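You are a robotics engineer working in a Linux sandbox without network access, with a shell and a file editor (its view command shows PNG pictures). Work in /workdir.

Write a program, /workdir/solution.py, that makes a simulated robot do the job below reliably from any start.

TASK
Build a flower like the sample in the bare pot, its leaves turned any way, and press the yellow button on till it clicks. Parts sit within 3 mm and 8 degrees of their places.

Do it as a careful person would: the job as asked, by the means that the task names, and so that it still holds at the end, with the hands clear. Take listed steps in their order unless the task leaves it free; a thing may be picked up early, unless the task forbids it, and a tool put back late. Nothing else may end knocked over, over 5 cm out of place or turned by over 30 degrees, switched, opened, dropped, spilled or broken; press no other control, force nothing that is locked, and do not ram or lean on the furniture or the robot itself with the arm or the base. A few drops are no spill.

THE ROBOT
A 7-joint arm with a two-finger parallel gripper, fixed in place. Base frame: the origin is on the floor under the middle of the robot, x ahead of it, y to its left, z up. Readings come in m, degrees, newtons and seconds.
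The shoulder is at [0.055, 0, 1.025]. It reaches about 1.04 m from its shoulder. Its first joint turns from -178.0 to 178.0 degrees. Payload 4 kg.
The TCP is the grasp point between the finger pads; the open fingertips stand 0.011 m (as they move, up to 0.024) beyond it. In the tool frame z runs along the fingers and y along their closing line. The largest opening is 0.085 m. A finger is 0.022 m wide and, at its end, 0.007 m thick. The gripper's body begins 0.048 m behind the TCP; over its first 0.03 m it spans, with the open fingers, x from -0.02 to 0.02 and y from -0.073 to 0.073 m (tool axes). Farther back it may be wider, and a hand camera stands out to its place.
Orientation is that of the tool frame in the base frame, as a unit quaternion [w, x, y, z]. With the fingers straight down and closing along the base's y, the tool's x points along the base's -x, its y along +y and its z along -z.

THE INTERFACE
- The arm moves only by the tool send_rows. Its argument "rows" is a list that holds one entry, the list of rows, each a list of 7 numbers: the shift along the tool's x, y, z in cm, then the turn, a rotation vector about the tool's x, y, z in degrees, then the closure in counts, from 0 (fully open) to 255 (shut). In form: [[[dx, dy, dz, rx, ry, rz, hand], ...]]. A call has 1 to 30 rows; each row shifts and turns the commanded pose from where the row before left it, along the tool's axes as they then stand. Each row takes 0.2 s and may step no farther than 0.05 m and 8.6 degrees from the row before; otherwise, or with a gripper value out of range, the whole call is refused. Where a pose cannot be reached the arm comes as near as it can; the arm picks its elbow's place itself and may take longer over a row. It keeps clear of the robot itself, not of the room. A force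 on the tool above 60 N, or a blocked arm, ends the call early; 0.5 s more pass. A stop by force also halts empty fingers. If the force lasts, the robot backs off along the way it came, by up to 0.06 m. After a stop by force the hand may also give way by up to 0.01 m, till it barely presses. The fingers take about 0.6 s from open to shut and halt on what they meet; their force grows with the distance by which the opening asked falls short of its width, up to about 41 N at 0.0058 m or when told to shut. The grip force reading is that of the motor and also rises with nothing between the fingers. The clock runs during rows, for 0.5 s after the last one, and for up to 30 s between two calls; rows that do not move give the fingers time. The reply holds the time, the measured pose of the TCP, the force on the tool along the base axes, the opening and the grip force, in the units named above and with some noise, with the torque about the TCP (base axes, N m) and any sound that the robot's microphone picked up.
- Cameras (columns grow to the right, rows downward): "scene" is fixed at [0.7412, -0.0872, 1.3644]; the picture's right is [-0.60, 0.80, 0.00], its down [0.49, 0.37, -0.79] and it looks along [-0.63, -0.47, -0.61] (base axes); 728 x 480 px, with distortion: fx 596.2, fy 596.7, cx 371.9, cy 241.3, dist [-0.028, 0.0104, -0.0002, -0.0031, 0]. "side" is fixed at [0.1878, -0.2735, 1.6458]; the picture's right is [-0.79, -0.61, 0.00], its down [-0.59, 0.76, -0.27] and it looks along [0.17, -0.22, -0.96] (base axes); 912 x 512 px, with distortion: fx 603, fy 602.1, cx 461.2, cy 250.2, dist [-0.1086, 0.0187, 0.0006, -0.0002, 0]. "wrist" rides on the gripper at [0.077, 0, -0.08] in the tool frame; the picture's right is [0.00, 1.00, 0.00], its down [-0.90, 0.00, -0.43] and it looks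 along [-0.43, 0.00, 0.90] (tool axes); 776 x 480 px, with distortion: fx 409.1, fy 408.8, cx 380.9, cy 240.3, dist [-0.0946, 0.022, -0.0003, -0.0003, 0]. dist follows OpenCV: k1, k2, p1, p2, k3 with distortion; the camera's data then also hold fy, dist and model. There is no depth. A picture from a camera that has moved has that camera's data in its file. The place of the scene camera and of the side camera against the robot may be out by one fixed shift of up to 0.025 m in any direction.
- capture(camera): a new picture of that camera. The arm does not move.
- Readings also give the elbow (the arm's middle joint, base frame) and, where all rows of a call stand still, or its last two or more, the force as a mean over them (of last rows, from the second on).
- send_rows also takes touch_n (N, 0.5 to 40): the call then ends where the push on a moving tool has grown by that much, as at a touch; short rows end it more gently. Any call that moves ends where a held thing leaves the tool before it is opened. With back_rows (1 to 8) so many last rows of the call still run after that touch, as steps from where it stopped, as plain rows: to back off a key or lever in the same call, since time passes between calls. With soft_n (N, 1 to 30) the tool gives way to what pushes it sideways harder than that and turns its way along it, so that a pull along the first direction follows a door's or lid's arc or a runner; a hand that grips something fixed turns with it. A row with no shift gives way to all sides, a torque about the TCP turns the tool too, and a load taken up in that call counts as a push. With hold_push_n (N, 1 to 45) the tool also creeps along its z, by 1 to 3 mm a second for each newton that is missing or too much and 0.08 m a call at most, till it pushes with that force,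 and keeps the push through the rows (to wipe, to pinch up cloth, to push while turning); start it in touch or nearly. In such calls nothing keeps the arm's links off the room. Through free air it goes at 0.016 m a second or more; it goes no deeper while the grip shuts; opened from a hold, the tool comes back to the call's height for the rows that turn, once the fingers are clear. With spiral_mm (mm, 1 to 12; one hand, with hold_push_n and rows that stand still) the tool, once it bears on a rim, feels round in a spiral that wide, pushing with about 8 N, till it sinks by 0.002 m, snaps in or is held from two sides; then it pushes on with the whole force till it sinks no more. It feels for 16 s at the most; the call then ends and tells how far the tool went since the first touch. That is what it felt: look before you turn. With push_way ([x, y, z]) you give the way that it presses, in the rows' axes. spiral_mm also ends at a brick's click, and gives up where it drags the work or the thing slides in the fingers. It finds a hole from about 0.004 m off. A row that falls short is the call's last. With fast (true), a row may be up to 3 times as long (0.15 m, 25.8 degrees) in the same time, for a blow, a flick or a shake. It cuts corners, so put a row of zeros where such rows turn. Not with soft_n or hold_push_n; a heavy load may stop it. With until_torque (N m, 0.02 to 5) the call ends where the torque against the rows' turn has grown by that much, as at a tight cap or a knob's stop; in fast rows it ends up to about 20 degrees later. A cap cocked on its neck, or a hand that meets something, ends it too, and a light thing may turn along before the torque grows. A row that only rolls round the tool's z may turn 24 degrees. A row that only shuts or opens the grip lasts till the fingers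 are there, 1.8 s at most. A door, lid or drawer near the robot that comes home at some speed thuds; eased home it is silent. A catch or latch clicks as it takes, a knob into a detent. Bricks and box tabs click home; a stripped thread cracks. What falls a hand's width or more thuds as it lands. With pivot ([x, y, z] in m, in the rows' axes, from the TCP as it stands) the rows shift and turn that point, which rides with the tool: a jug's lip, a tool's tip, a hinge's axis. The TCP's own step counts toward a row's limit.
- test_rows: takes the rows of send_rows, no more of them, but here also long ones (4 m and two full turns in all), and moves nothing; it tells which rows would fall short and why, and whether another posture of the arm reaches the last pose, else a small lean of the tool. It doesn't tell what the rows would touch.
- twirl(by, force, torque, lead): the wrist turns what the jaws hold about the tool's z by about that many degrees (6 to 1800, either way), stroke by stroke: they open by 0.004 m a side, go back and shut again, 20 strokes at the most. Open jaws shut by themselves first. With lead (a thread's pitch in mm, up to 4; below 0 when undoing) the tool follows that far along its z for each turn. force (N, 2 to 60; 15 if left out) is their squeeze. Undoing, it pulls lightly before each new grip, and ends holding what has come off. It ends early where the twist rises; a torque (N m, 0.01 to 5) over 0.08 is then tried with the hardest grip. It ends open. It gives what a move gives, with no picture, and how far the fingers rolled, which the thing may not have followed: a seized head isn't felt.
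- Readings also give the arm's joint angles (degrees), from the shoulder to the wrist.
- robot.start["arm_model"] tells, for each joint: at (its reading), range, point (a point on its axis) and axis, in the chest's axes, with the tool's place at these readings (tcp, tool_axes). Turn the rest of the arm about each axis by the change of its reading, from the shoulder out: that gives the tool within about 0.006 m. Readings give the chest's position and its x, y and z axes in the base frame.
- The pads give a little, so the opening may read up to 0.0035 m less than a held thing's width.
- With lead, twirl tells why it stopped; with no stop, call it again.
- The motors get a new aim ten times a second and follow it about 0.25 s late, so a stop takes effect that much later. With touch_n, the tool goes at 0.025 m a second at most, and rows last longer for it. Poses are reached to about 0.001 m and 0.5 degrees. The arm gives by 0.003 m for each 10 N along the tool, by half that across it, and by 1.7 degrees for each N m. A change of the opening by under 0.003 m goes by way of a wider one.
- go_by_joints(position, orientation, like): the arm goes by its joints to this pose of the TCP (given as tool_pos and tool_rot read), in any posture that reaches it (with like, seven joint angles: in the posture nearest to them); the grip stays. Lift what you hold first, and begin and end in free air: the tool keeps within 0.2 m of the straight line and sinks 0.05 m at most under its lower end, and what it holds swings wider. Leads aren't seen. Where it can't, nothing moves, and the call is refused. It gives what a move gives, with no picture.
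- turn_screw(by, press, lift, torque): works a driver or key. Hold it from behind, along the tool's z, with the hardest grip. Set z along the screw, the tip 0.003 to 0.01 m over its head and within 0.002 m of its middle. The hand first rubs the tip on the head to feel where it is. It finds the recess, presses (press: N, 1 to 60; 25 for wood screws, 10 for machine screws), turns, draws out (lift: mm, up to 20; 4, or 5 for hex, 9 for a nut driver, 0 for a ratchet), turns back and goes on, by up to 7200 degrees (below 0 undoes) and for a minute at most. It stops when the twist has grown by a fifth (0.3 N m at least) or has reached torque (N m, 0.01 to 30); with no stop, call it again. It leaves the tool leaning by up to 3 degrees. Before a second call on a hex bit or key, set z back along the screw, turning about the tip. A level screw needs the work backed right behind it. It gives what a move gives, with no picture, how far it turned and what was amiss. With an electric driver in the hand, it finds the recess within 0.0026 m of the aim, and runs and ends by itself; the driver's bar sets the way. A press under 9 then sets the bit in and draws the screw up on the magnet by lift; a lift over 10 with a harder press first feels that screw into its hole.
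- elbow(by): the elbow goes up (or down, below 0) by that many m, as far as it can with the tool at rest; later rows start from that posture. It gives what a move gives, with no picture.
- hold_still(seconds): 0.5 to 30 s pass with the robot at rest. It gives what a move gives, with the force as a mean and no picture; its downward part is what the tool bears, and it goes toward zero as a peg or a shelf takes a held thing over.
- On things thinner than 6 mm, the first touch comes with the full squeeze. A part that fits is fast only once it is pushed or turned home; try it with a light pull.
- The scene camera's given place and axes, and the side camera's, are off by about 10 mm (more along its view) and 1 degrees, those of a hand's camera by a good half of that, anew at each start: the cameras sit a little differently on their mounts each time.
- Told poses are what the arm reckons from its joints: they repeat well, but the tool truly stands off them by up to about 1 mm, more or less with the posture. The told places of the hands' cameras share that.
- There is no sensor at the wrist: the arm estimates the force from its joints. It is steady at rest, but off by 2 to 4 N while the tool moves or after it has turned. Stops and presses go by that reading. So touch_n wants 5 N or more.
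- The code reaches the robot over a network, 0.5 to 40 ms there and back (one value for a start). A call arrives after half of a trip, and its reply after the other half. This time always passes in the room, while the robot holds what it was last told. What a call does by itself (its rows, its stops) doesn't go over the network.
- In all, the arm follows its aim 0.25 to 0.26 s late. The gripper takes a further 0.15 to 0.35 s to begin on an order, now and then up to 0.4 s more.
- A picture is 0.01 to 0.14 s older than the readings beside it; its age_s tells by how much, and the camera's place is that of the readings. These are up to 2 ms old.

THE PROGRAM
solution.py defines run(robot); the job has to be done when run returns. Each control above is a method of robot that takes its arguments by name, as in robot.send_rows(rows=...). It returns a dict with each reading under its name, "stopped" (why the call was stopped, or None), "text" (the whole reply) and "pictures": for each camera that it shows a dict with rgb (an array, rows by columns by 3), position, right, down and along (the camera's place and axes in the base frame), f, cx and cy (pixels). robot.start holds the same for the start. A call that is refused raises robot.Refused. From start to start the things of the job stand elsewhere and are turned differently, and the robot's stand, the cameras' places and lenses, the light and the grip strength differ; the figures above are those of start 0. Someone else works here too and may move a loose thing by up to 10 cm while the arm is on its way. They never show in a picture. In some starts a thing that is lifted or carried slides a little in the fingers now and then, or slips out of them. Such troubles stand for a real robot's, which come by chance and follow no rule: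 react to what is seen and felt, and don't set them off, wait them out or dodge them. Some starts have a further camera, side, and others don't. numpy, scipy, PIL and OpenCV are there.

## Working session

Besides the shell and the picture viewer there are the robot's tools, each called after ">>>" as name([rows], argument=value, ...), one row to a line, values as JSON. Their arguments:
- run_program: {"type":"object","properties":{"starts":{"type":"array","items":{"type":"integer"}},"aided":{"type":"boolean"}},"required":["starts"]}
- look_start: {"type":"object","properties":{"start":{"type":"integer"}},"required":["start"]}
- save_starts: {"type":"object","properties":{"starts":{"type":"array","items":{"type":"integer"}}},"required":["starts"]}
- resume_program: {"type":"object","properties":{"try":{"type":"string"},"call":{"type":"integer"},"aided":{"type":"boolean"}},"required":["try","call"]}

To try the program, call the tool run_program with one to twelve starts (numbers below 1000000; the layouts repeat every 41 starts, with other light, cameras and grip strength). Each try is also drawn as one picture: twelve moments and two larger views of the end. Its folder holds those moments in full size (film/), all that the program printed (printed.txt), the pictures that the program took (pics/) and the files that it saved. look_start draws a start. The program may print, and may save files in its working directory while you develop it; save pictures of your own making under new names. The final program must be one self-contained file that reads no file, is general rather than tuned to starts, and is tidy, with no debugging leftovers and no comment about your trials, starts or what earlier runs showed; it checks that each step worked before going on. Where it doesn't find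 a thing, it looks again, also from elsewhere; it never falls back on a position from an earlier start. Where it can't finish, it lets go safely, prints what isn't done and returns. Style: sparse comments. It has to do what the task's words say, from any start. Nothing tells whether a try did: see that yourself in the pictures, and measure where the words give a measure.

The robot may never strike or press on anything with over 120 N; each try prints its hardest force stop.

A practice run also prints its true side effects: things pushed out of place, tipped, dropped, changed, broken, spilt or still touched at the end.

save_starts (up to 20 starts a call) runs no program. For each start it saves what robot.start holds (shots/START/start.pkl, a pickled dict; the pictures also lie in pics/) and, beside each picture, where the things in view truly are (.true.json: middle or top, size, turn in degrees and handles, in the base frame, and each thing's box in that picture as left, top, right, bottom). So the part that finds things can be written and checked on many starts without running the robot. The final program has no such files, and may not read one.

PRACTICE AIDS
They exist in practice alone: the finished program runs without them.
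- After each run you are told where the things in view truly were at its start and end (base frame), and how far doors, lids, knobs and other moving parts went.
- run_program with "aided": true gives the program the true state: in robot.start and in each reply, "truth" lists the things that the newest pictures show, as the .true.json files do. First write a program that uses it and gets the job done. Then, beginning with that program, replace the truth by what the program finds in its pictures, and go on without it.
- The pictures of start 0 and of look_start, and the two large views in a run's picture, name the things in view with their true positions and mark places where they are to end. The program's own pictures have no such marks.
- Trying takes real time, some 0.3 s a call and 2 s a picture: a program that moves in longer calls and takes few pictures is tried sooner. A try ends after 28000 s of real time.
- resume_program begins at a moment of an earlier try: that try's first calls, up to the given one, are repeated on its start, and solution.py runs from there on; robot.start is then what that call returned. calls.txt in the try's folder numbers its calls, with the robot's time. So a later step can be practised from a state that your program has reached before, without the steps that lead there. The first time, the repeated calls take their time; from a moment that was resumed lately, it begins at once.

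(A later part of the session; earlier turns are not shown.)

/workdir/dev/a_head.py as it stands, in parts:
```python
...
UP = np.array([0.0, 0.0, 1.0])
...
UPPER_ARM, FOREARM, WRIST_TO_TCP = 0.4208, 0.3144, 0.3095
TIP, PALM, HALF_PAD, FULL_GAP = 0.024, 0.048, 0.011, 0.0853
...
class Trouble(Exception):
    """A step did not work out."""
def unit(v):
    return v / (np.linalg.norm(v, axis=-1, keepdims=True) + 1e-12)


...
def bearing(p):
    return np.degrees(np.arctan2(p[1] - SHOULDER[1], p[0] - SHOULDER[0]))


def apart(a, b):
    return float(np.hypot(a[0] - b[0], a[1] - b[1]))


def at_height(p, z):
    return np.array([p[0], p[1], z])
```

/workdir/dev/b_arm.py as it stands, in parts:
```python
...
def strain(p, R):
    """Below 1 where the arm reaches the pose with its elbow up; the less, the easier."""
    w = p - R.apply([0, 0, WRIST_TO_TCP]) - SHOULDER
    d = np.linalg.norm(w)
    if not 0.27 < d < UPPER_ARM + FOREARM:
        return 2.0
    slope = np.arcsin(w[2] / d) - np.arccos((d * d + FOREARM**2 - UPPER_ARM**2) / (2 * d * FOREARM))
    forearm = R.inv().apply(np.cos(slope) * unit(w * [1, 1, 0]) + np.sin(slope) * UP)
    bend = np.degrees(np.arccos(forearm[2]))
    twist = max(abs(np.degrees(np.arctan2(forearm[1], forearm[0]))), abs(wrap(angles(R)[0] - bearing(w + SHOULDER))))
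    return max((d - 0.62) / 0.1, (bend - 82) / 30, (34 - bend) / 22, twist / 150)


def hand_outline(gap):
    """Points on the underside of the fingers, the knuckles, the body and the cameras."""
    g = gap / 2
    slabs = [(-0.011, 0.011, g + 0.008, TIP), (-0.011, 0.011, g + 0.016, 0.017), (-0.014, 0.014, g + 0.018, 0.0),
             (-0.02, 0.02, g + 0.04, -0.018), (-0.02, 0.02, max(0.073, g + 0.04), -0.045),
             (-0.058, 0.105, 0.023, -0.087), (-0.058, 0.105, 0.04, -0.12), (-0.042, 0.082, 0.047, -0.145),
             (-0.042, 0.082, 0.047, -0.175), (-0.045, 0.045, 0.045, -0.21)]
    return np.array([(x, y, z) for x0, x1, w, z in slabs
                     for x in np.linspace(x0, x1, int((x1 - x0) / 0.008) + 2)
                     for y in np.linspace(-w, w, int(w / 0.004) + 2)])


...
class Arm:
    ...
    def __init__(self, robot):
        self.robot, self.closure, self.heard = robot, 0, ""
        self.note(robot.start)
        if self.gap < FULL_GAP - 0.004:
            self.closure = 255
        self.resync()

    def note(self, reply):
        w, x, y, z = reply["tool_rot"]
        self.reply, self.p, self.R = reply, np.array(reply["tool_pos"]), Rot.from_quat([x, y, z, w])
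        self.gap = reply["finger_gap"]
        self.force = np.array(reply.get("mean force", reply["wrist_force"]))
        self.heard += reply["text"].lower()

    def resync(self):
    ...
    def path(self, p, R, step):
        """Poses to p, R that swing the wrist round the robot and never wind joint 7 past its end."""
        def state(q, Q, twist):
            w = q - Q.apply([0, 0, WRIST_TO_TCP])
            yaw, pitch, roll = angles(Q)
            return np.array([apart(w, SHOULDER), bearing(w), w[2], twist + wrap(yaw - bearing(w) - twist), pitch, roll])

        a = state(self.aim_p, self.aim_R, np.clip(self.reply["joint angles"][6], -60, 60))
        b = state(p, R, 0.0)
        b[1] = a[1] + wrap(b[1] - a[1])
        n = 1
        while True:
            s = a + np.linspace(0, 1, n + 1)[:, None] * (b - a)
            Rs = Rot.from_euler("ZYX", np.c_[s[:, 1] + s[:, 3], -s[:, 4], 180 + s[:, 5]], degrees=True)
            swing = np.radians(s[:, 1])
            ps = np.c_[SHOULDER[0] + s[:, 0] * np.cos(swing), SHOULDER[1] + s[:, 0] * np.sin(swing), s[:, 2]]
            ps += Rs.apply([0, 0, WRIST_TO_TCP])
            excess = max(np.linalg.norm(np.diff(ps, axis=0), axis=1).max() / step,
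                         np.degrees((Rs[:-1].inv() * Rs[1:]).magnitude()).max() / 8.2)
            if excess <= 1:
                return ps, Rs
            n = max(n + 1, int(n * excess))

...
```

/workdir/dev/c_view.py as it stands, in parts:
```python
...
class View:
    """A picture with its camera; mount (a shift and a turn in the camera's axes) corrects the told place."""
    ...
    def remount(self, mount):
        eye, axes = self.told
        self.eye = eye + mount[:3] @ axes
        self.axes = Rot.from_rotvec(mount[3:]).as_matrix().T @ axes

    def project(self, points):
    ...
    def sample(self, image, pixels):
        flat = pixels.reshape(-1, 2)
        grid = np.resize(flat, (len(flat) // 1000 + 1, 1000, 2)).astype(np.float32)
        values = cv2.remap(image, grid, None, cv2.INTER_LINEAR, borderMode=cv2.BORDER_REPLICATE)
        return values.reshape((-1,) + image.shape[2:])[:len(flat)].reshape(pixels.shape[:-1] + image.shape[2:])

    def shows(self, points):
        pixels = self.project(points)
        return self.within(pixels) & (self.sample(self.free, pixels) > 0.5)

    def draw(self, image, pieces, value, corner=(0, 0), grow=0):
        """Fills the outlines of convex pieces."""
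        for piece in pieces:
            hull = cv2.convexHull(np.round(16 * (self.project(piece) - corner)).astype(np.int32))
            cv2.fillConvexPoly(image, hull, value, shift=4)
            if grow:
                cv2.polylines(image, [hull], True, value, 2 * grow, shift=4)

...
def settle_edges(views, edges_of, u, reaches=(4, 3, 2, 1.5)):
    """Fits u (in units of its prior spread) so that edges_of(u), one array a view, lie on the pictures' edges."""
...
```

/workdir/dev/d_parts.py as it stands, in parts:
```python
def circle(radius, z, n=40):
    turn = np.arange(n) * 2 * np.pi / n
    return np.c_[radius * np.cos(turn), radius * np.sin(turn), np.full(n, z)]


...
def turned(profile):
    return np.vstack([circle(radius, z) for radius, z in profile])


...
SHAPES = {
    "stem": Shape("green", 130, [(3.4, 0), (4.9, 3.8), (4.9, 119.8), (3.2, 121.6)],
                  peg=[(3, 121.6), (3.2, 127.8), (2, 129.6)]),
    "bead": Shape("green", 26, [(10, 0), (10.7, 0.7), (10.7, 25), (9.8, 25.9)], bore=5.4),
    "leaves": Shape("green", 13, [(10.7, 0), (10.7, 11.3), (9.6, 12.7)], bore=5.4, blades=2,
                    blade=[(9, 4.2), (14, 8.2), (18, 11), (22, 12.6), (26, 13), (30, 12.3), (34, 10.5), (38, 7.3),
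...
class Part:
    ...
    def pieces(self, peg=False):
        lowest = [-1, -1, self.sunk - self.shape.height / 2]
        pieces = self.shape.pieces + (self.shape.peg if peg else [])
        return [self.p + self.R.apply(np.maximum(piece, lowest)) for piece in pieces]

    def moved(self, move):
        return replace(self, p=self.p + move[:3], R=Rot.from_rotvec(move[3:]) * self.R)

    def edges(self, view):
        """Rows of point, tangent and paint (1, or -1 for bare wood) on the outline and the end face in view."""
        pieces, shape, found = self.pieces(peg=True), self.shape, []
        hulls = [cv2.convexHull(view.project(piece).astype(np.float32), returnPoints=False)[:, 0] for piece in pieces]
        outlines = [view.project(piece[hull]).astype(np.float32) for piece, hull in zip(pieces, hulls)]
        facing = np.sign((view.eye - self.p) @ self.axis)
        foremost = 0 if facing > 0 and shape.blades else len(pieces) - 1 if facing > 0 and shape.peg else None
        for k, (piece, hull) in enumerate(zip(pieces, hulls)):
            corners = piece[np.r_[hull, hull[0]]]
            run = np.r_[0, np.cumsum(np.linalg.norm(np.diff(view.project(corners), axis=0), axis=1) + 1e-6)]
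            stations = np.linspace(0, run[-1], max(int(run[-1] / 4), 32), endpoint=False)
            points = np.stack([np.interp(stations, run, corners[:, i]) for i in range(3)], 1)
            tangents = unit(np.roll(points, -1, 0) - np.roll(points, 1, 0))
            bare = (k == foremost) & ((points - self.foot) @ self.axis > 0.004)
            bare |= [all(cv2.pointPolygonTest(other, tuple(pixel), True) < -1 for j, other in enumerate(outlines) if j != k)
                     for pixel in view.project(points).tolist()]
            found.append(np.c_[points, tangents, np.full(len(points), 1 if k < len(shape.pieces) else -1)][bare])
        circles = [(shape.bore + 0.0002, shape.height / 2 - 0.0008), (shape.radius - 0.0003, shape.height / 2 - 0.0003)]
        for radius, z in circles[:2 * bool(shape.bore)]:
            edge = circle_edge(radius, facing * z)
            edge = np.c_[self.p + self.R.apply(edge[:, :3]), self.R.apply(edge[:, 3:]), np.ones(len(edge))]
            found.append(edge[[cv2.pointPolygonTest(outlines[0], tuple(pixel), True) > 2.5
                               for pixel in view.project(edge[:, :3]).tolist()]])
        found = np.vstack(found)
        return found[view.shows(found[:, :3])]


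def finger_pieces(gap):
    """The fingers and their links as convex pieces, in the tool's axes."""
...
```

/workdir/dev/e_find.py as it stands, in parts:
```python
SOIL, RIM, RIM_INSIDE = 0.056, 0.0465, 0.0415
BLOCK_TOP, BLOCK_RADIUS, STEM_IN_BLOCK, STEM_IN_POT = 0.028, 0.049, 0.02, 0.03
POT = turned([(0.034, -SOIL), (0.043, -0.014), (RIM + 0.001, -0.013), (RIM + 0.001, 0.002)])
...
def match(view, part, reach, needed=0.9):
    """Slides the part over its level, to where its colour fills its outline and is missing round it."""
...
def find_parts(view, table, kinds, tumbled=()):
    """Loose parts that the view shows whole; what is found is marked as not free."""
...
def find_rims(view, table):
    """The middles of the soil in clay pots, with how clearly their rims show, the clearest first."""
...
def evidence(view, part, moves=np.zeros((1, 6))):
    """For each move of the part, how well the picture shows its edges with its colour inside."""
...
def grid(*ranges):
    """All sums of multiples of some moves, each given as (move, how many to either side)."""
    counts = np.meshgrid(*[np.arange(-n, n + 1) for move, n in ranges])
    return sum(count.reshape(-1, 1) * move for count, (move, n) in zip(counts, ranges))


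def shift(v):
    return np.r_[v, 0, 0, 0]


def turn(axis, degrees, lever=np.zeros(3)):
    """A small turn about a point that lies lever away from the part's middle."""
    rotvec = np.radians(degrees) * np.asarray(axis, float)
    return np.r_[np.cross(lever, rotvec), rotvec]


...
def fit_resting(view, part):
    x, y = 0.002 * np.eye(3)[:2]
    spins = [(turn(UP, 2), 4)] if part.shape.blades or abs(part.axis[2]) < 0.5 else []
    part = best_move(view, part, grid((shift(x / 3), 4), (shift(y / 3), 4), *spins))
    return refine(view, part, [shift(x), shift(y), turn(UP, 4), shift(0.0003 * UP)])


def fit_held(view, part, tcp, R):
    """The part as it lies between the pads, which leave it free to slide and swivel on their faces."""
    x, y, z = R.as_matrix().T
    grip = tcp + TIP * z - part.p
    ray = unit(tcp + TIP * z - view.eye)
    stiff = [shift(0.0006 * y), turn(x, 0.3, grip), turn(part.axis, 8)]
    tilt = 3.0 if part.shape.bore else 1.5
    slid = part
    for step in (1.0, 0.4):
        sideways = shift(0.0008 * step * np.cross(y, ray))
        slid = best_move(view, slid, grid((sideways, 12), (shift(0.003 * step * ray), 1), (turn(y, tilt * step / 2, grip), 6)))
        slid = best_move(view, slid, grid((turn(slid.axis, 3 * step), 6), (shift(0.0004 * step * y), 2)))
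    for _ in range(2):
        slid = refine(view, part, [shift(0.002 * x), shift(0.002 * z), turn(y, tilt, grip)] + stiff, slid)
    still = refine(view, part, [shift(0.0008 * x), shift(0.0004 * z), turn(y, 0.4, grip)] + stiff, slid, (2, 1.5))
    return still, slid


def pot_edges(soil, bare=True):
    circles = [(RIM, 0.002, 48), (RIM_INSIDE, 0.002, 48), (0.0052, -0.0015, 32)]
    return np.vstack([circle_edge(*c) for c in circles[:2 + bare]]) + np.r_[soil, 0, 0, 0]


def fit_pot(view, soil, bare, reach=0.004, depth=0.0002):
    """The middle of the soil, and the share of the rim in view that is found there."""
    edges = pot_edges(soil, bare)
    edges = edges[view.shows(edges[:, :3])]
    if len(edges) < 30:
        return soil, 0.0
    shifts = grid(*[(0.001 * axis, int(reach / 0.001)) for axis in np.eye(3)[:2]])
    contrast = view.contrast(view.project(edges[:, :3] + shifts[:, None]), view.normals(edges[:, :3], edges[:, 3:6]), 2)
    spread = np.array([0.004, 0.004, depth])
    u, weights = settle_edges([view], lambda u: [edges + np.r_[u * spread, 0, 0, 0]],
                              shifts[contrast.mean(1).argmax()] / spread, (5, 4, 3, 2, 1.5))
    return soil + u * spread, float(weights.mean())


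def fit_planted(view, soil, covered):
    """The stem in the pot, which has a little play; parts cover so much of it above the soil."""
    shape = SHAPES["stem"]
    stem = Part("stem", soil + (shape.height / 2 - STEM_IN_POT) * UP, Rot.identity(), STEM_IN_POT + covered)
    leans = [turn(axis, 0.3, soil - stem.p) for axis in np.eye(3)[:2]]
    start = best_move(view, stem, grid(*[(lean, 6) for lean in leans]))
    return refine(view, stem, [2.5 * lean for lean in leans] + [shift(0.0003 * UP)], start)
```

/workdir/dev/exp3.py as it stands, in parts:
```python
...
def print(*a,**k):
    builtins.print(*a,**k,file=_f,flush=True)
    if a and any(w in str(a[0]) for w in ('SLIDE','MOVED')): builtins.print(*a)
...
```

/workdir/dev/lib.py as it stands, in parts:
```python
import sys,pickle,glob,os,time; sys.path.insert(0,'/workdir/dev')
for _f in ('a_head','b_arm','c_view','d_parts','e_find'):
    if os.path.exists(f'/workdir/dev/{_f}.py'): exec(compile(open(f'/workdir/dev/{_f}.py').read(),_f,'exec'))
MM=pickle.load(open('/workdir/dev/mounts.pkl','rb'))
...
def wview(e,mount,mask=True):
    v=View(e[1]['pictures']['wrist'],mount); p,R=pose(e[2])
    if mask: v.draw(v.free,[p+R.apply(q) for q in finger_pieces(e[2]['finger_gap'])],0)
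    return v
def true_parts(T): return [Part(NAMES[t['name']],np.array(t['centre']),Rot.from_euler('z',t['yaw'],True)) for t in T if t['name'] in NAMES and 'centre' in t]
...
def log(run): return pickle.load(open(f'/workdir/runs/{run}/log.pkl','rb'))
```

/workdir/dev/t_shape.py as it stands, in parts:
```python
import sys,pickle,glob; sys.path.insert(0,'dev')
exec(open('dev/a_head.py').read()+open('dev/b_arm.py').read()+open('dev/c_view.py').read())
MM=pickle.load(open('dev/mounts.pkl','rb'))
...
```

```bash
cd /workdir; python - <<'E'
s=open('dev/b_arm.py').read()
s=s.replace('''    d = np.linalg.norm(w)
    if not 0.27 < d < UPPER_ARM + FOREARM:
        return 2.0
    slope = np.arcsin(w[2] / d) - np.arccos((d * d + FOREARM**2 - UPPER_ARM**2) / (2 * d * FOREARM))
''','''    d = np.linalg.norm(w)
    slope = np.arcsin(w[2] / d) - np.arccos(np.clip((d * d + FOREARM**2 - UPPER_ARM**2) / (2 * d * FOREARM), -1, 1))
''')
s=s.replace("return max((d - 0.62) / 0.1, (bend - 82) / 30, (34 - bend) / 22, twist / 150)","return max((d - 0.62) / 0.1, (0.36 - d) / 0.1, (bend - 82) / 30, (34 - bend) / 22, twist / 150)")
s=s.replace("(-0.042, 0.082, 0.047, -0.175), (-0.045, 0.045, 0.045, -0.21)]\n","(-0.042, 0.082, 0.047, -0.175)] + [(-0.047, 0.047, 0.047, z) for z in (-0.21, -0.25, -0.29, -0.33)]\n")
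s=s.replace("bearing(w), w[2], twist","bearing(w), q[2], twist")
s=s.replace("            ps += Rs.apply([0, 0, WRIST_TO_TCP])\n","            ps[:, :2] += Rs.apply([0, 0, WRIST_TO_TCP])[:, :2]\n")
s=s.replace('''        self.force = np.array(reply.get("mean force", reply["wrist_force"]))
        self.heard += reply["text"].lower()
''','''        self.heard += str(reply.get("heard", ""))
''')
s=s.replace('''        if self.gap < FULL_GAP - 0.004:
            self.closure = 255
''','')
open('dev/b_arm.py','w').write(s)

s=open('dev/d_parts.py').read()
s=s.replace('''    def edges(self, view):''','''    def seen_from(self, p, R):
        return replace(self, p=R.inv().apply(self.p - p), R=R.inv() * self.R)

    def carried_to(self, p, R):
        return replace(self, p=p + R.apply(self.p), R=R * self.R)

    def columns(self):
        return [(*piece[:, :2].mean(0), np.linalg.norm(piece[:, :2] - piece[:, :2].mean(0), axis=1).max(), piece[:, 2].max())
                for piece in self.pieces(peg=True)]

    def edges(self, view):''')
open('dev/d_parts.py','w').write(s)

s=open('dev/e_find.py').read()
s=s.replace('''    edges = edges[view.shows(edges[:, :3])]
    if len(edges) < 30:
        return soil, 0.0
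''','''    painted = cv2.dilate(view.colour["green"] + view.colour["pink"], np.ones((7, 7)))
    edges = edges[view.shows(edges[:, :3]) & (view.sample(painted, view.project(edges[:, :3])) < 0.6)]
    if len(edges) < 30:
        return soil, np.nan
''')
s=s.replace('''"""The middle of the soil, and the share of the rim in view that is found there."""''','''"""The middle of the soil, and the share of the rim in view that is found there (nan if it is hidden)."""''')
s=s.replace('''    return still, slid
''','''    drift = still.p - part.p
    swivel = np.degrees(np.cross(part.axis, slid.axis) @ y)
    if np.hypot(drift @ x, drift @ z) > 0.0018 or abs(swivel) > 2.5 or slid.score > still.score + 0.12:
        return slid, True
    return still, False
''').replace('"""The part as it lies between the pads, which leave it free to slide and swivel on their faces."""','"""The part as it lies between the pads, and whether it has slid or swivelled on their faces."""')
s+='''

def calibrate(views, soils):
    """The camera's mount and the pot's place from views of the bare pot, and how badly the views disagree."""
    sights = [view.axes @ (soil - view.eye) for view, soil in zip(views, soils)]

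    def misfit(x):
        rows = [x[:3] / 0.006, x[3:6] / 0.01, x[9:] / 0.02]
        for view, sight in zip(views, sights):
            view.remount(x[:6])
            error = view.axes @ (x[6:9] - view.eye) - sight * (1 + x[9])
            depth = error @ unit(sight)
            rows += [(error - depth * unit(sight)) / 0.0002, [depth / 0.0006]]
        return np.concatenate(rows)

    rough = least_squares(misfit, np.r_[np.zeros(6), np.mean(soils, 0), 0], x_scale=0.001)
    spread = np.r_[[0.006] * 3, [0.01] * 3, [0.005] * 3, 0.001, 0.001, 0.002, 0.0005, [0.0002] * 3 * len(views)]

    def edges_of(u):
        x = u * spread
        for view in views:
            view.remount(rough.x[:6] + x[:6])
        return [pot_edges(rough.x[6:9] + x[6:9] + jitter, True, x[9:13]) for jitter in x[13:].reshape(-1, 3)]

    u, _ = settle_edges(views, edges_of, np.zeros(len(spread)), (3, 2, 1.5, 1.5))
    x = rough.x[:9] + (u * spread)[:9]
    return x[:6], x[6:], float(np.sqrt(np.mean(rough.fun[7:] ** 2)))
'''
s=s.replace('''def pot_edges(soil, bare=True):
    circles = [(RIM, 0.002, 48), (RIM_INSIDE, 0.002, 48), (0.0052, -0.0015, 32)]
''','''def pot_edges(soil, bare, off=(0, 0, 0, 0)):
    """The two edges of the rim and the hole, whose sizes may be off a little."""
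    circles = [(RIM + off[0], 0.002 + off[2], 48), (RIM_INSIDE + off[1], 0.002 + off[2], 48),
               (0.0052 + off[3], -0.0015, 32)]
''')
open('dev/e_find.py','w').write(s)
E
cat > dev/f_bench.py <<'E'


STACK = ["stem", "bead", "leaves", "bead", "leaves", "petals", "button"]
SEATS = [-STEM_IN_POT] + [sum(SHAPES[kind].height for kind in STACK[1:n]) for n in range(1, len(STACK) + 1)]
STEM_TOP = SHAPES["stem"].height - STEM_IN_POT
PETALS = STACK.index("petals")
USUAL_TABLE = 0.76


def flower_columns(soil, count):
    """Columns round a pot with the first count parts in it."""
    tops = [(RIM + 0.001, 0.002), (0.006, STEM_TOP)]
    tops += [(SHAPES[kind].span + 0.001, SEATS[n + 1]) for n, kind in enumerate(STACK) if n]
    return [(soil[0], soil[1], radius, soil[2] + top) for radius, top in tops[:count + 1]]


def flower_pieces(soil, count):
    feet = [-SOIL, 0] + SEATS[1:]
    return [turned([(radius, soil[2] + foot), (radius, top)]) + [x, y, 0]
            for (x, y, radius, top), foot in zip(flower_columns(soil, count), feet)]


def shade(view, colour, points):
    """The mean of a colour over those of the points that are in view; nan if most are not."""
    shown = view.shows(points)
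    return view.sample(view.colour[colour], view.project(points[shown])).mean() if shown.mean() > 0.4 else np.nan


class Bench:
    """What is known of the things on the table, kept up to date from the hand's camera."""

    def __init__(self, robot, arm):
        self.robot, self.arm = robot, arm
        self.mount, self.table = np.zeros(6), USUAL_TABLE
        self.pot = self.sample = self.block = None
        self.loose, self.tumbled, self.built = [], set(), 0
        self.held = self.grasped = None

    def columns(self, without=None):
        found = [column for part in self.loose if part is not without for column in part.columns()]
        if self.sample is not None:
            found += flower_columns(self.sample, len(STACK))
        if self.block is not None:
            found.append((self.block[0], self.block[1], BLOCK_RADIUS, self.table + BLOCK_TOP))
        return found

    def look(self):
        arm = self.arm
        view = View(self.robot.capture(camera="wrist")["pictures"]["wrist"], self.mount)
        # A held part shows right up to the pads, but the stem is too dark there to judge its width.
        gap = arm.gap + (0 if self.held is None else -0.002 if self.held.kind == "stem" else 0.004)
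        view.draw(view.free, [arm.p + arm.R.apply(piece) for piece in finger_pieces(gap)], 0)
        return view

    def check_hold(self, view):
        """Measures the held part and hides it in the view; returns whether it has slid."""
        arm = self.arm
        part, slid = fit_held(view, self.grasped.carried_to(arm.p, arm.R), arm.p, arm.R)
        if part.score < 0.45:
            raise Trouble(f"the {part.kind} sits badly in the fingers")
        self.held = part.seen_from(arm.p, arm.R)
        if slid:
            self.grasped = self.held
        view.draw(view.free, part.pieces(peg=True), 0, grow=3)
        return slid

    def is_bare(self, view, soil):
        plants = max(shade(view, colour, soil + circle(r, 0)) for colour in ("green", "pink") for r in (0.008, 0.025))
        hole, earth = (np.median(view.sample(view.rgb, view.project(soil + circle(r, 0)))[:, 0]) for r in (0.002, 0.015))
        return plants < 0.2 and hole < 0.7 * earth

    def track_pots(self, view):
        """Both pots, by their rims or their petals."""
        free = view.free.copy()
        crowns = find_parts(view, self.table + SOIL + SEATS[PETALS], ["petals"])
        view.free = free
        soils = [at_height(crown.p, self.table + SOIL) for crown in crowns]
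        for soil, score in find_rims(view, self.table):
            if score > 0.4 and all(apart(soil, other) > 0.02 for other in soils):
                soil, share = fit_pot(view, soil, False)
                if share > 0.55:
                    soils.append(soil)
        for soil in soils:
            if apart(soil, self.pot) < 0.003:
                continue
            petals = shade(view, "pink", soil + circle(0.022, SEATS[PETALS] + 0.003))
            button = shade(view, "yellow", soil + circle(0.009, SEATS[-1] - 0.008))
            known = self.sample is not None and apart(soil, self.sample) < 0.03
            if apart(soil, self.pot) < 0.02:
                self.pot = soil
            elif known or petals > 0.5 and (self.built <= PETALS or button > 0.3):
                self.sample = soil
            elif apart(soil, self.pot) < 0.13 and (petals < 0.3 or button < 0.1):
                self.pot = soil
            elif self.sample is None and not self.is_bare(view, soil):
                self.sample = soil

    def take_stock(self, view, keep=None):
        """Updates the pots and the loose parts; returns the part of the view that was open to it."""
        self.track_pots(view)
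        for soil, count in ((self.pot, self.built), (self.sample, len(STACK))):
            if soil is not None:
                view.draw(view.free, flower_pieces(soil, count), 0, grow=3)
                self.loose = [part for part in self.loose if part is keep or apart(part.p, soil) > 0.04]
        if keep:
            view.draw(view.free, keep.pieces(peg=True), 0, grow=2)
        surveyed = view.free.copy()
        hidden = [part for part in self.loose if part is keep or not view.shows(np.vstack(part.pieces())).all()]
        found = find_parts(view, self.table, set(STACK[self.built:]), self.tumbled)
        self.loose = found + [part for part in hidden if all(apart(part.p, new.p) > 0.015 for new in found)]
        for part in found:
            if part.sunk:
                self.block = part.p
        view.free = surveyed

    def confirm(self, part):
        """A close look at a loose part; returns it as it really lies, or None if it is not there."""
        view = self.look()
        reach = int(0.02 * view.focus[0] / np.linalg.norm(part.p - view.eye))
        seen = match(view, match(view, part, reach, 0.5), 4, 0.5)
        seen = fit_resting(view, seen) if seen.score > 0.45 else None
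        if seen and seen.score < 0.55:
            seen = None
        self.loose = [other for other in self.loose if other is not part] + ([seen] if seen else [])
        self.take_stock(view, seen)
        return seen

    def find_stem(self, view):
        """The planted stem, or None if it does not show where the pot is thought to be."""
        soil, share = fit_pot(view, self.pot, False)
        if share > 0.6 and self.built <= PETALS:
            self.pot = soil
        stem = fit_planted(view, self.pot, max(SEATS[self.built], 0))
        return stem if stem.score > 0.62 else None

    def score_next(self, view):
        """How clearly the view shows the next part in its place on the flower."""
        soil, share = fit_pot(view, self.pot, False)
        soil = soil if share > 0.6 else self.pot
        if not self.built:
            return fit_planted(view, soil, 0).score
        shape = SHAPES[STACK[self.built]]
        part = Part(STACK[self.built], soil + (SEATS[self.built] + shape.height / 2) * UP, Rot.identity())
        if shape.blades:
            turns = [part.moved(turn(UP, yaw)) for yaw in range(0, 360 // shape.blades, 5)]
            part = max(turns, key=lambda part: evidence(view, part, grid(*[(shift(0.001 * e), 2) for e in np.eye(3)[:2]])).max())
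        return fit_resting(view, part).score
E
sed -i "s/'e_find')/'e_find','f_bench')/" dev/lib.py
cat > dev/t_stock.py <<'E'
exec(open('/workdir/dev/lib.py').read())
class A: pass
for run,x in MM.items():
    L=log(run); B=Bench(None,None); B.mount=x[:6]; B.pot=x[6:9].copy(); B.table=x[8]-SOIL; o=[]; t0=time.time(); sn=[]
    for k,e in enumerate(L[1:],1):
        if 'wrist' not in e[1]['pictures']: continue
        if e[0]=='after':
            a=B.score_next(wview(e,x[:6])); B.built+=1; sn.append('%.2f/%.2f'%(a,B.score_next(wview(e,x[:6])) if B.built<7 else 0))
        if e[0] not in('survey','cal','above','pre','after') or B.built==7: continue
        v=wview(e,x[:6]); old=list(B.loose); B.take_stock(v); T=true_parts(e[1]['truth'])
        for q in B.loose:
            if not any(q is w for w in old):
                d=min([(apart(q.p,t.p)) for t in T if t.kind==q.kind]+[9])
                if d>.004 or q.score<.65: o.append('%d:%s %.2f d%.0f'%(k,q.kind,q.score,min(d,.999)*1e3))
        gone=[w.kind for w in old if all(apart(w.p,q.p)>.01 for q in B.loose) and any(apart(w.p,t.p)<.005 and t.kind==w.kind for t in T)]
        if gone: o.append('%d:GONE %s'%(k,gone))
        pt=[t['centre'] for t in e[1]['truth'] if t['name']=='flower pot']
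        if pt and apart(pt[0],B.pot)>.003: o.append('%d:POT %.0f'%(k,apart(pt[0],B.pot)*1e3))
        if k in(3,9): o.append('[%d parts, sample %s]'%(len(B.loose),None if B.sample is None else np.round(B.sample[:2],3)))
    print(run,'%.0fs'%(time.time()-t0),'; '.join(o)); 
    if sn: print('    ',*sn)
E
python dev/t_stock.py
```

```text
011_start8 21s 3:bead 0.71 d4; 3:bead 0.73 d261; [8 parts, sample [0.849 0.033]]; 6:petals 0.96 d5; 6:bead 0.78 d5; [7 parts, sample [0.85  0.032]]; 10:button 0.55 d7; 17:bead 0.55 d264; 26:leaves 0.60 d7
     1.04/0.26 0.78/0.43 0.90/0.50 0.65/0.46 0.79/0.14 0.98/0.29 1.13/0.00
012_start10 4s 2:button 0.60 d157; 2:leaves 0.61 d2; 3:button 0.65 d2; 3:stem 0.63 d1; [4 parts, sample None]; 5:stem 0.59 d2; 6:bead 0.74 d141; 6:bead 0.71 d7; 6:GONE ['button']; 8:button 0.62 d836; 8:stem 0.60 d7; [6 parts, sample None]
012_start17 9s 2:bead 0.55 d59; [5 parts, sample [ 0.328 -0.446]]; 5:bead 0.64 d7; 6:petals 0.74 d7; 8:button 0.64 d494; 8:bead 0.68 d8; [7 parts, sample [ 0.327 -0.446]]
012_start19 6s 2:bead 0.61 d98; 3:bead 0.64 d132; [7 parts, sample [ 0.505 -0.605]]; 4:stem 0.58 d26; 8:button 0.66 d673; 8:button 0.55 d652; 9:leaves 0.77 d5; [8 parts, sample [ 0.504 -0.607]]
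012_start3 7s 1:stem 0.62 d3; 2:stem 0.56 d5; 2:bead 0.62 d1; 3:bead 0.62 d168; [6 parts, sample [ 0.893 -0.035]]; 4:bead 0.60 d1; 7:leaves 0.66 d7; 8:stem 0.56 d21; 9:stem 0.64 d1; [6 parts, sample [ 0.894 -0.034]]
012_start5 7s [6 parts, sample [ 0.457 -0.468]]; 8:button 0.63 d761; 8:bead 0.68 d96; [8 parts, sample [ 0.456 -0.469]]
012_start9 8s 2:stem 0.63 d13; 2:GONE ['stem']; [6 parts, sample [ 0.508 -0.475]]; 8:button 0.55 d754; 8:stem 0.72 d7; 8:leaves 0.56 d566; [9 parts, sample [ 0.507 -0.477]]
013_start3 26s 1:stem 0.60 d2; 2:stem 0.57 d2; 2:bead 0.62 d0; 3:bead 0.61 d167; [6 parts, sample [ 0.893 -0.035]]; 4:bead 0.59 d1; 7:leaves 0.60 d8; 8:stem 0.59 d19; [6 parts, sample [ 0.894 -0.033]]; 10:stem 0.59 d1; 10:bead 0.75 d96; 11:petals 0.57 d5; 11:stem 0.64 d1; 11:bead 0.73 d95; 26:bead 0.78 d164; 26:bead 0.75 d166; 27:bead 0.82 d166; 27:bead 0.73 d163; 34:leaves 0.62 d2; 42:button 0.64 d0; 58:GONE ['button']
     1.00/0.32 0.75/0.45 0.88/0.52 0.68/0.52 0.81/0.17 0.89/0.25 0.76/0.00
013_start46 18s 1:stem 0.57 d4; 3:GONE ['stem']; [6 parts, sample [ 0.458 -0.468]]; 8:button 0.71 d759; 8:bead 0.67 d95; [8 parts, sample [ 0.458 -0.47 ]]; 18:bead 0.80 d50; 19:bead 0.70 d56; 19:bead 0.57 d80; 19:bead 0.73 d5; 34:bead 0.58 d107
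     1.04/0.27 0.73/0.43 0.92/0.51 0.87/0.59 0.86/0.15
013_start51 14s 1:bead 0.57 d0; 2:leaves 0.67 d6; 2:leaves 0.64 d1; 2:GONE ['bead']; [5 parts, sample None]; 5:GONE ['bead']; 6:bead 0.74 d140; 6:GONE ['button']; 7:stem 0.63 d13; 7:bead 0.62 d155; 7:GONE ['stem']; 8:button 0.60 d838; 8:button 0.68 d560; [8 parts, sample None]; 11:stem 0.75 d8; 11:bead 0.60 d127; 26:bead 0.76 d142; 26:bead 0.76 d92; 26:GONE ['leaves']; 27:bead 0.78 d89; 27:bead 0.64 d132
     1.10/0.23 0.74/0.49 0.90/0.49 0.67/0.47
013_start58 26s 1:petals 0.77 d5; 2:bead 0.60 d62; 3:POT 4; [5 parts, sample [ 0.327 -0.439]]; 4:petals 0.72 d5; 7:petals 0.74 d5; 8:button 0.68 d495; 8:leaves 0.61 d638; [8 parts, sample [ 0.327 -0.443]]; 17:petals 0.71 d5; 17:button 0.70 d4; 17:bead 0.58 d80; 19:button 0.74 d5; 25:petals 0.72 d4; 33:petals 0.71 d5; 41:petals 0.71 d5; 49:petals 0.71 d5; 50:POT 3; 51:POT 3; 57:POT 3; 58:POT 3; 59:POT 3
     0.95/0.31 0.71/0.45 0.85/0.43 0.64/0.43 0.81/0.14 0.95/0.17 1.11/0.00
013_start60 19s 1:bead 0.64 d1; 1:stem 0.58 d3; 2:bead 0.61 d2; 2:stem 0.62 d17; 2:leaves 0.67 d8; 2:GONE ['stem']; 3:stem 0.65 d2; [6 parts, sample [ 0.505 -0.605]]; 4:bead 0.74 d4; 4:stem 0.59 d19; 6:bead 0.64 d5; 8:button 0.56 d879; 8:button 0.62 d671; 8:button 0.56 d652; [9 parts, sample [ 0.503 -0.607]]; 10:bead 0.72 d132; 11:bead 0.62 d4; 18:leaves 0.63 d3
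     0.99/0.24 0.69/0.41 0.84/0.46 0.65/0.45 0.82/0.13 0.97/0.27 0.87/0.00
013_start9 20s 2:stem 0.62 d15; 2:GONE ['stem']; [6 parts, sample [ 0.508 -0.476]]; 8:button 0.62 d754; 8:leaves 0.57 d573; [9 parts, sample [ 0.508 -0.477]]; 19:bead 0.89 d7; 20:bead 0.70 d72; 20:bead 0.60 d76; 21:bead 0.70 d72; 29:bead 0.80 d137; 29:bead 0.64 d156; 29:GONE ['leaves']
     0.98/0.22 0.70/0.37 0.84/0.44 0.67/0.38 0.79/0.13 0.95/0.18 1.09/0.00
```

```bash
cd /workdir && ls dev && cat dev/a_head.py dev/b_arm.py
```

```text
a_head.py
b_arm.py
c_view.py
common.py
d_parts.py
e_find.py
exp2.py
exp3.py
f_bench.py
held.pkl
lib.py
m1.py
m2.py
mkheld.py
mont.py
motion.py
mounts.pkl
show.py
t_cal.py
t_col.py
t_find.py
t_held.py
t_held2.py
t_held3.py
t_ov.py
t_res.py
t_shape.py
t_shapefit.py
t_stock.py
t_tip.py
"""Builds the toy flower: stem into the pot, bead, leaves, bead, leaves, petals, button."""
from dataclasses import dataclass, replace

import cv2
import numpy as np
from scipy.optimize import least_squares
from scipy.spatial.transform import Rotation as Rot

UP = np.array([0.0, 0.0, 1.0])

# The arm and the hand (m).
SHOULDER = np.array([0.055, 0.0, 1.025])
UPPER_ARM, FOREARM, WRIST_TO_TCP = 0.4208, 0.3144, 0.3095
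TIP, PALM, HALF_PAD, FULL_GAP = 0.024, 0.048, 0.011, 0.0853
EYE = np.array([0.077, 0.0, -0.08])


class Trouble(Exception):
    """A step did not work out."""


def unit(v):
    return v / (np.linalg.norm(v, axis=-1, keepdims=True) + 1e-12)


def wrap(degrees):
    return (degrees + 180) % 360 - 180


def heading(degrees):
    return np.array([np.cos(np.radians(degrees)), np.sin(np.radians(degrees)), 0.0])


def bearing(p):
    return np.degrees(np.arctan2(p[1] - SHOULDER[1], p[0] - SHOULDER[0]))


def apart(a, b):
    return float(np.hypot(a[0] - b[0], a[1] - b[1]))


def at_height(p, z):
    return np.array([p[0], p[1], z])


def orient(yaw, pitch=0.0, roll=0.0):
    """Fingers down, the hand's camera towards yaw, the fingertips swung under it by pitch."""
    return Rot.from_euler("ZYX", [yaw, -pitch, 180 + roll], degrees=True)


def angles(R):
    yaw, pitch, roll = R.as_euler("ZYX", degrees=True)
    return np.array([yaw, -pitch, wrap(roll - 180)])


def strain(p, R):
    """Below 1 where the arm reaches the pose with its elbow up; the less, the easier."""
    w = p - R.apply([0, 0, WRIST_TO_TCP]) - SHOULDER
    d = np.linalg.norm(w)
    slope = np.arcsin(w[2] / d) - np.arccos(np.clip((d * d + FOREARM**2 - UPPER_ARM**2) / (2 * d * FOREARM), -1, 1))
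    forearm = R.inv().apply(np.cos(slope) * unit(w * [1, 1, 0]) + np.sin(slope) * UP)
    bend = np.degrees(np.arccos(forearm[2]))
    twist = max(abs(np.degrees(np.arctan2(forearm[1], forearm[0]))), abs(wrap(angles(R)[0] - bearing(w + SHOULDER))))
    return max((d - 0.62) / 0.1, (0.36 - d) / 0.1, (bend - 82) / 30, (34 - bend) / 22, twist / 150)


def hand_outline(gap):
    """Points on the underside of the fingers, the knuckles, the body and the cameras."""
    g = gap / 2
    slabs = [(-0.011, 0.011, g + 0.008, TIP), (-0.011, 0.011, g + 0.016, 0.017), (-0.014, 0.014, g + 0.018, 0.0),
             (-0.02, 0.02, g + 0.04, -0.018), (-0.02, 0.02, max(0.073, g + 0.04), -0.045),
             (-0.058, 0.105, 0.023, -0.087), (-0.058, 0.105, 0.04, -0.12), (-0.042, 0.082, 0.047, -0.145),
             (-0.042, 0.082, 0.047, -0.175)] + [(-0.047, 0.047, 0.047, z) for z in (-0.21, -0.25, -0.29, -0.33)]
    return np.array([(x, y, z) for x0, x1, w, z in slabs
                     for x in np.linspace(x0, x1, int((x1 - x0) / 0.008) + 2)
                     for y in np.linspace(-w, w, int(w / 0.004) + 2)])


def clearance(points, columns):
    """The least distance from the points to upright columns (x, y, radius, top)."""
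    if not len(columns):
        return 1.0
    x, y, radius, top = np.array(columns).T[:, :, None]
    return float(np.maximum(np.hypot(points[:, 0] - x, points[:, 1] - y) - radius, points[:, 2] - top).min())


class Arm:
    """Moves the tool to poses in the base frame and keeps track of the commanded pose."""

    def __init__(self, robot):
        self.robot, self.closure, self.heard = robot, 0, ""
        self.note(robot.start)
        self.resync()

    def note(self, reply):
        w, x, y, z = reply["tool_rot"]
        self.reply, self.p, self.R = reply, np.array(reply["tool_pos"]), Rot.from_quat([x, y, z, w])
        self.gap = reply["finger_gap"]
        self.heard += str(reply.get("heard", ""))

    def resync(self):
        self.aim_p, self.aim_R = self.p, self.R
        self.goal_p, self.goal_R = self.p, self.R

    def path(self, p, R, step):
        """Poses to p, R that swing the wrist round the robot and never wind joint 7 past its end."""
        def state(q, Q, twist):
            w = q - Q.apply([0, 0, WRIST_TO_TCP])
            yaw, pitch, roll = angles(Q)
            return np.array([apart(w, SHOULDER), bearing(w), q[2], twist + wrap(yaw - bearing(w) - twist), pitch, roll])

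        a = state(self.aim_p, self.aim_R, np.clip(self.reply["joint angles"][6], -60, 60))
        b = state(p, R, 0.0)
        b[1] = a[1] + wrap(b[1] - a[1])
        n = 1
        while True:
            s = a + np.linspace(0, 1, n + 1)[:, None] * (b - a)
            Rs = Rot.from_euler("ZYX", np.c_[s[:, 1] + s[:, 3], -s[:, 4], 180 + s[:, 5]], degrees=True)
            swing = np.radians(s[:, 1])
            ps = np.c_[SHOULDER[0] + s[:, 0] * np.cos(swing), SHOULDER[1] + s[:, 0] * np.sin(swing), s[:, 2]]
            ps[:, :2] += Rs.apply([0, 0, WRIST_TO_TCP])[:, :2]
            excess = max(np.linalg.norm(np.diff(ps, axis=0), axis=1).max() / step,
                         np.degrees((Rs[:-1].inv() * Rs[1:]).magnitude()).max() / 8.2)
            if excess <= 1:
                return ps, Rs
            n = max(n + 1, int(n * excess))

    def go(self, p, R=None, step=0.045, rest=0, touch=None):
        """Returns whether the tool got there, and was not stopped on the way."""
        p, R = np.array(p, float), self.goal_R if R is None else R
        self.goal_p, self.goal_R = p, R
        ps, Rs = self.path(p, R, step)
        back = Rs[:-1].inv()
        rows = np.c_[100 * back.apply(np.diff(ps, axis=0)), (back * Rs[1:]).as_rotvec(degrees=True)].tolist()
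        rows = [row + [self.closure] for row in rows + [[0.0] * 6] * rest]
        options = {"touch_n": touch} if touch else {}
        for k in range(0, len(rows), 30):
            self.note(self.robot.send_rows(rows=[rows[k:k + 30]], **options))
            if "out of reach" in self.reply["text"]:
                self.resync()
                raise Trouble("a pose was out of reach")
            if self.reply["stopped"]:
                line = p - ps[0]
                along = ps[0] + line * np.clip((self.p - ps[0]) @ line / (line @ line + 1e-12), 0, 1)
                self.aim_p = along if np.linalg.norm(along - self.p) < 0.002 else self.p
                self.aim_R = self.R
                return False
        # In free air the readings slowly pull the reckoned command back to the truth.
        gain = 0.0 if touch else 0.3 if np.linalg.norm(self.p - p) < 0.002 else 0.8
        self.aim_p = p + gain * (self.p - p)
        self.aim_R = Rot.from_rotvec(gain * (self.R * R.inv()).as_rotvec()) * R
        return True

    def to_height(self, z, **options):
        return self.go(at_height(self.goal_p, z), **options)

    def set_gap(self, gap):
        """Takes effect with the next move."""
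        self.closure = int(round(np.clip(255 * (1 - gap / FULL_GAP), 0, 255)))

    def grip(self, gap):
        self.set_gap(gap)
        self.note(self.robot.send_rows(rows=[[[0.0] * 6 + [self.closure]]]))
```

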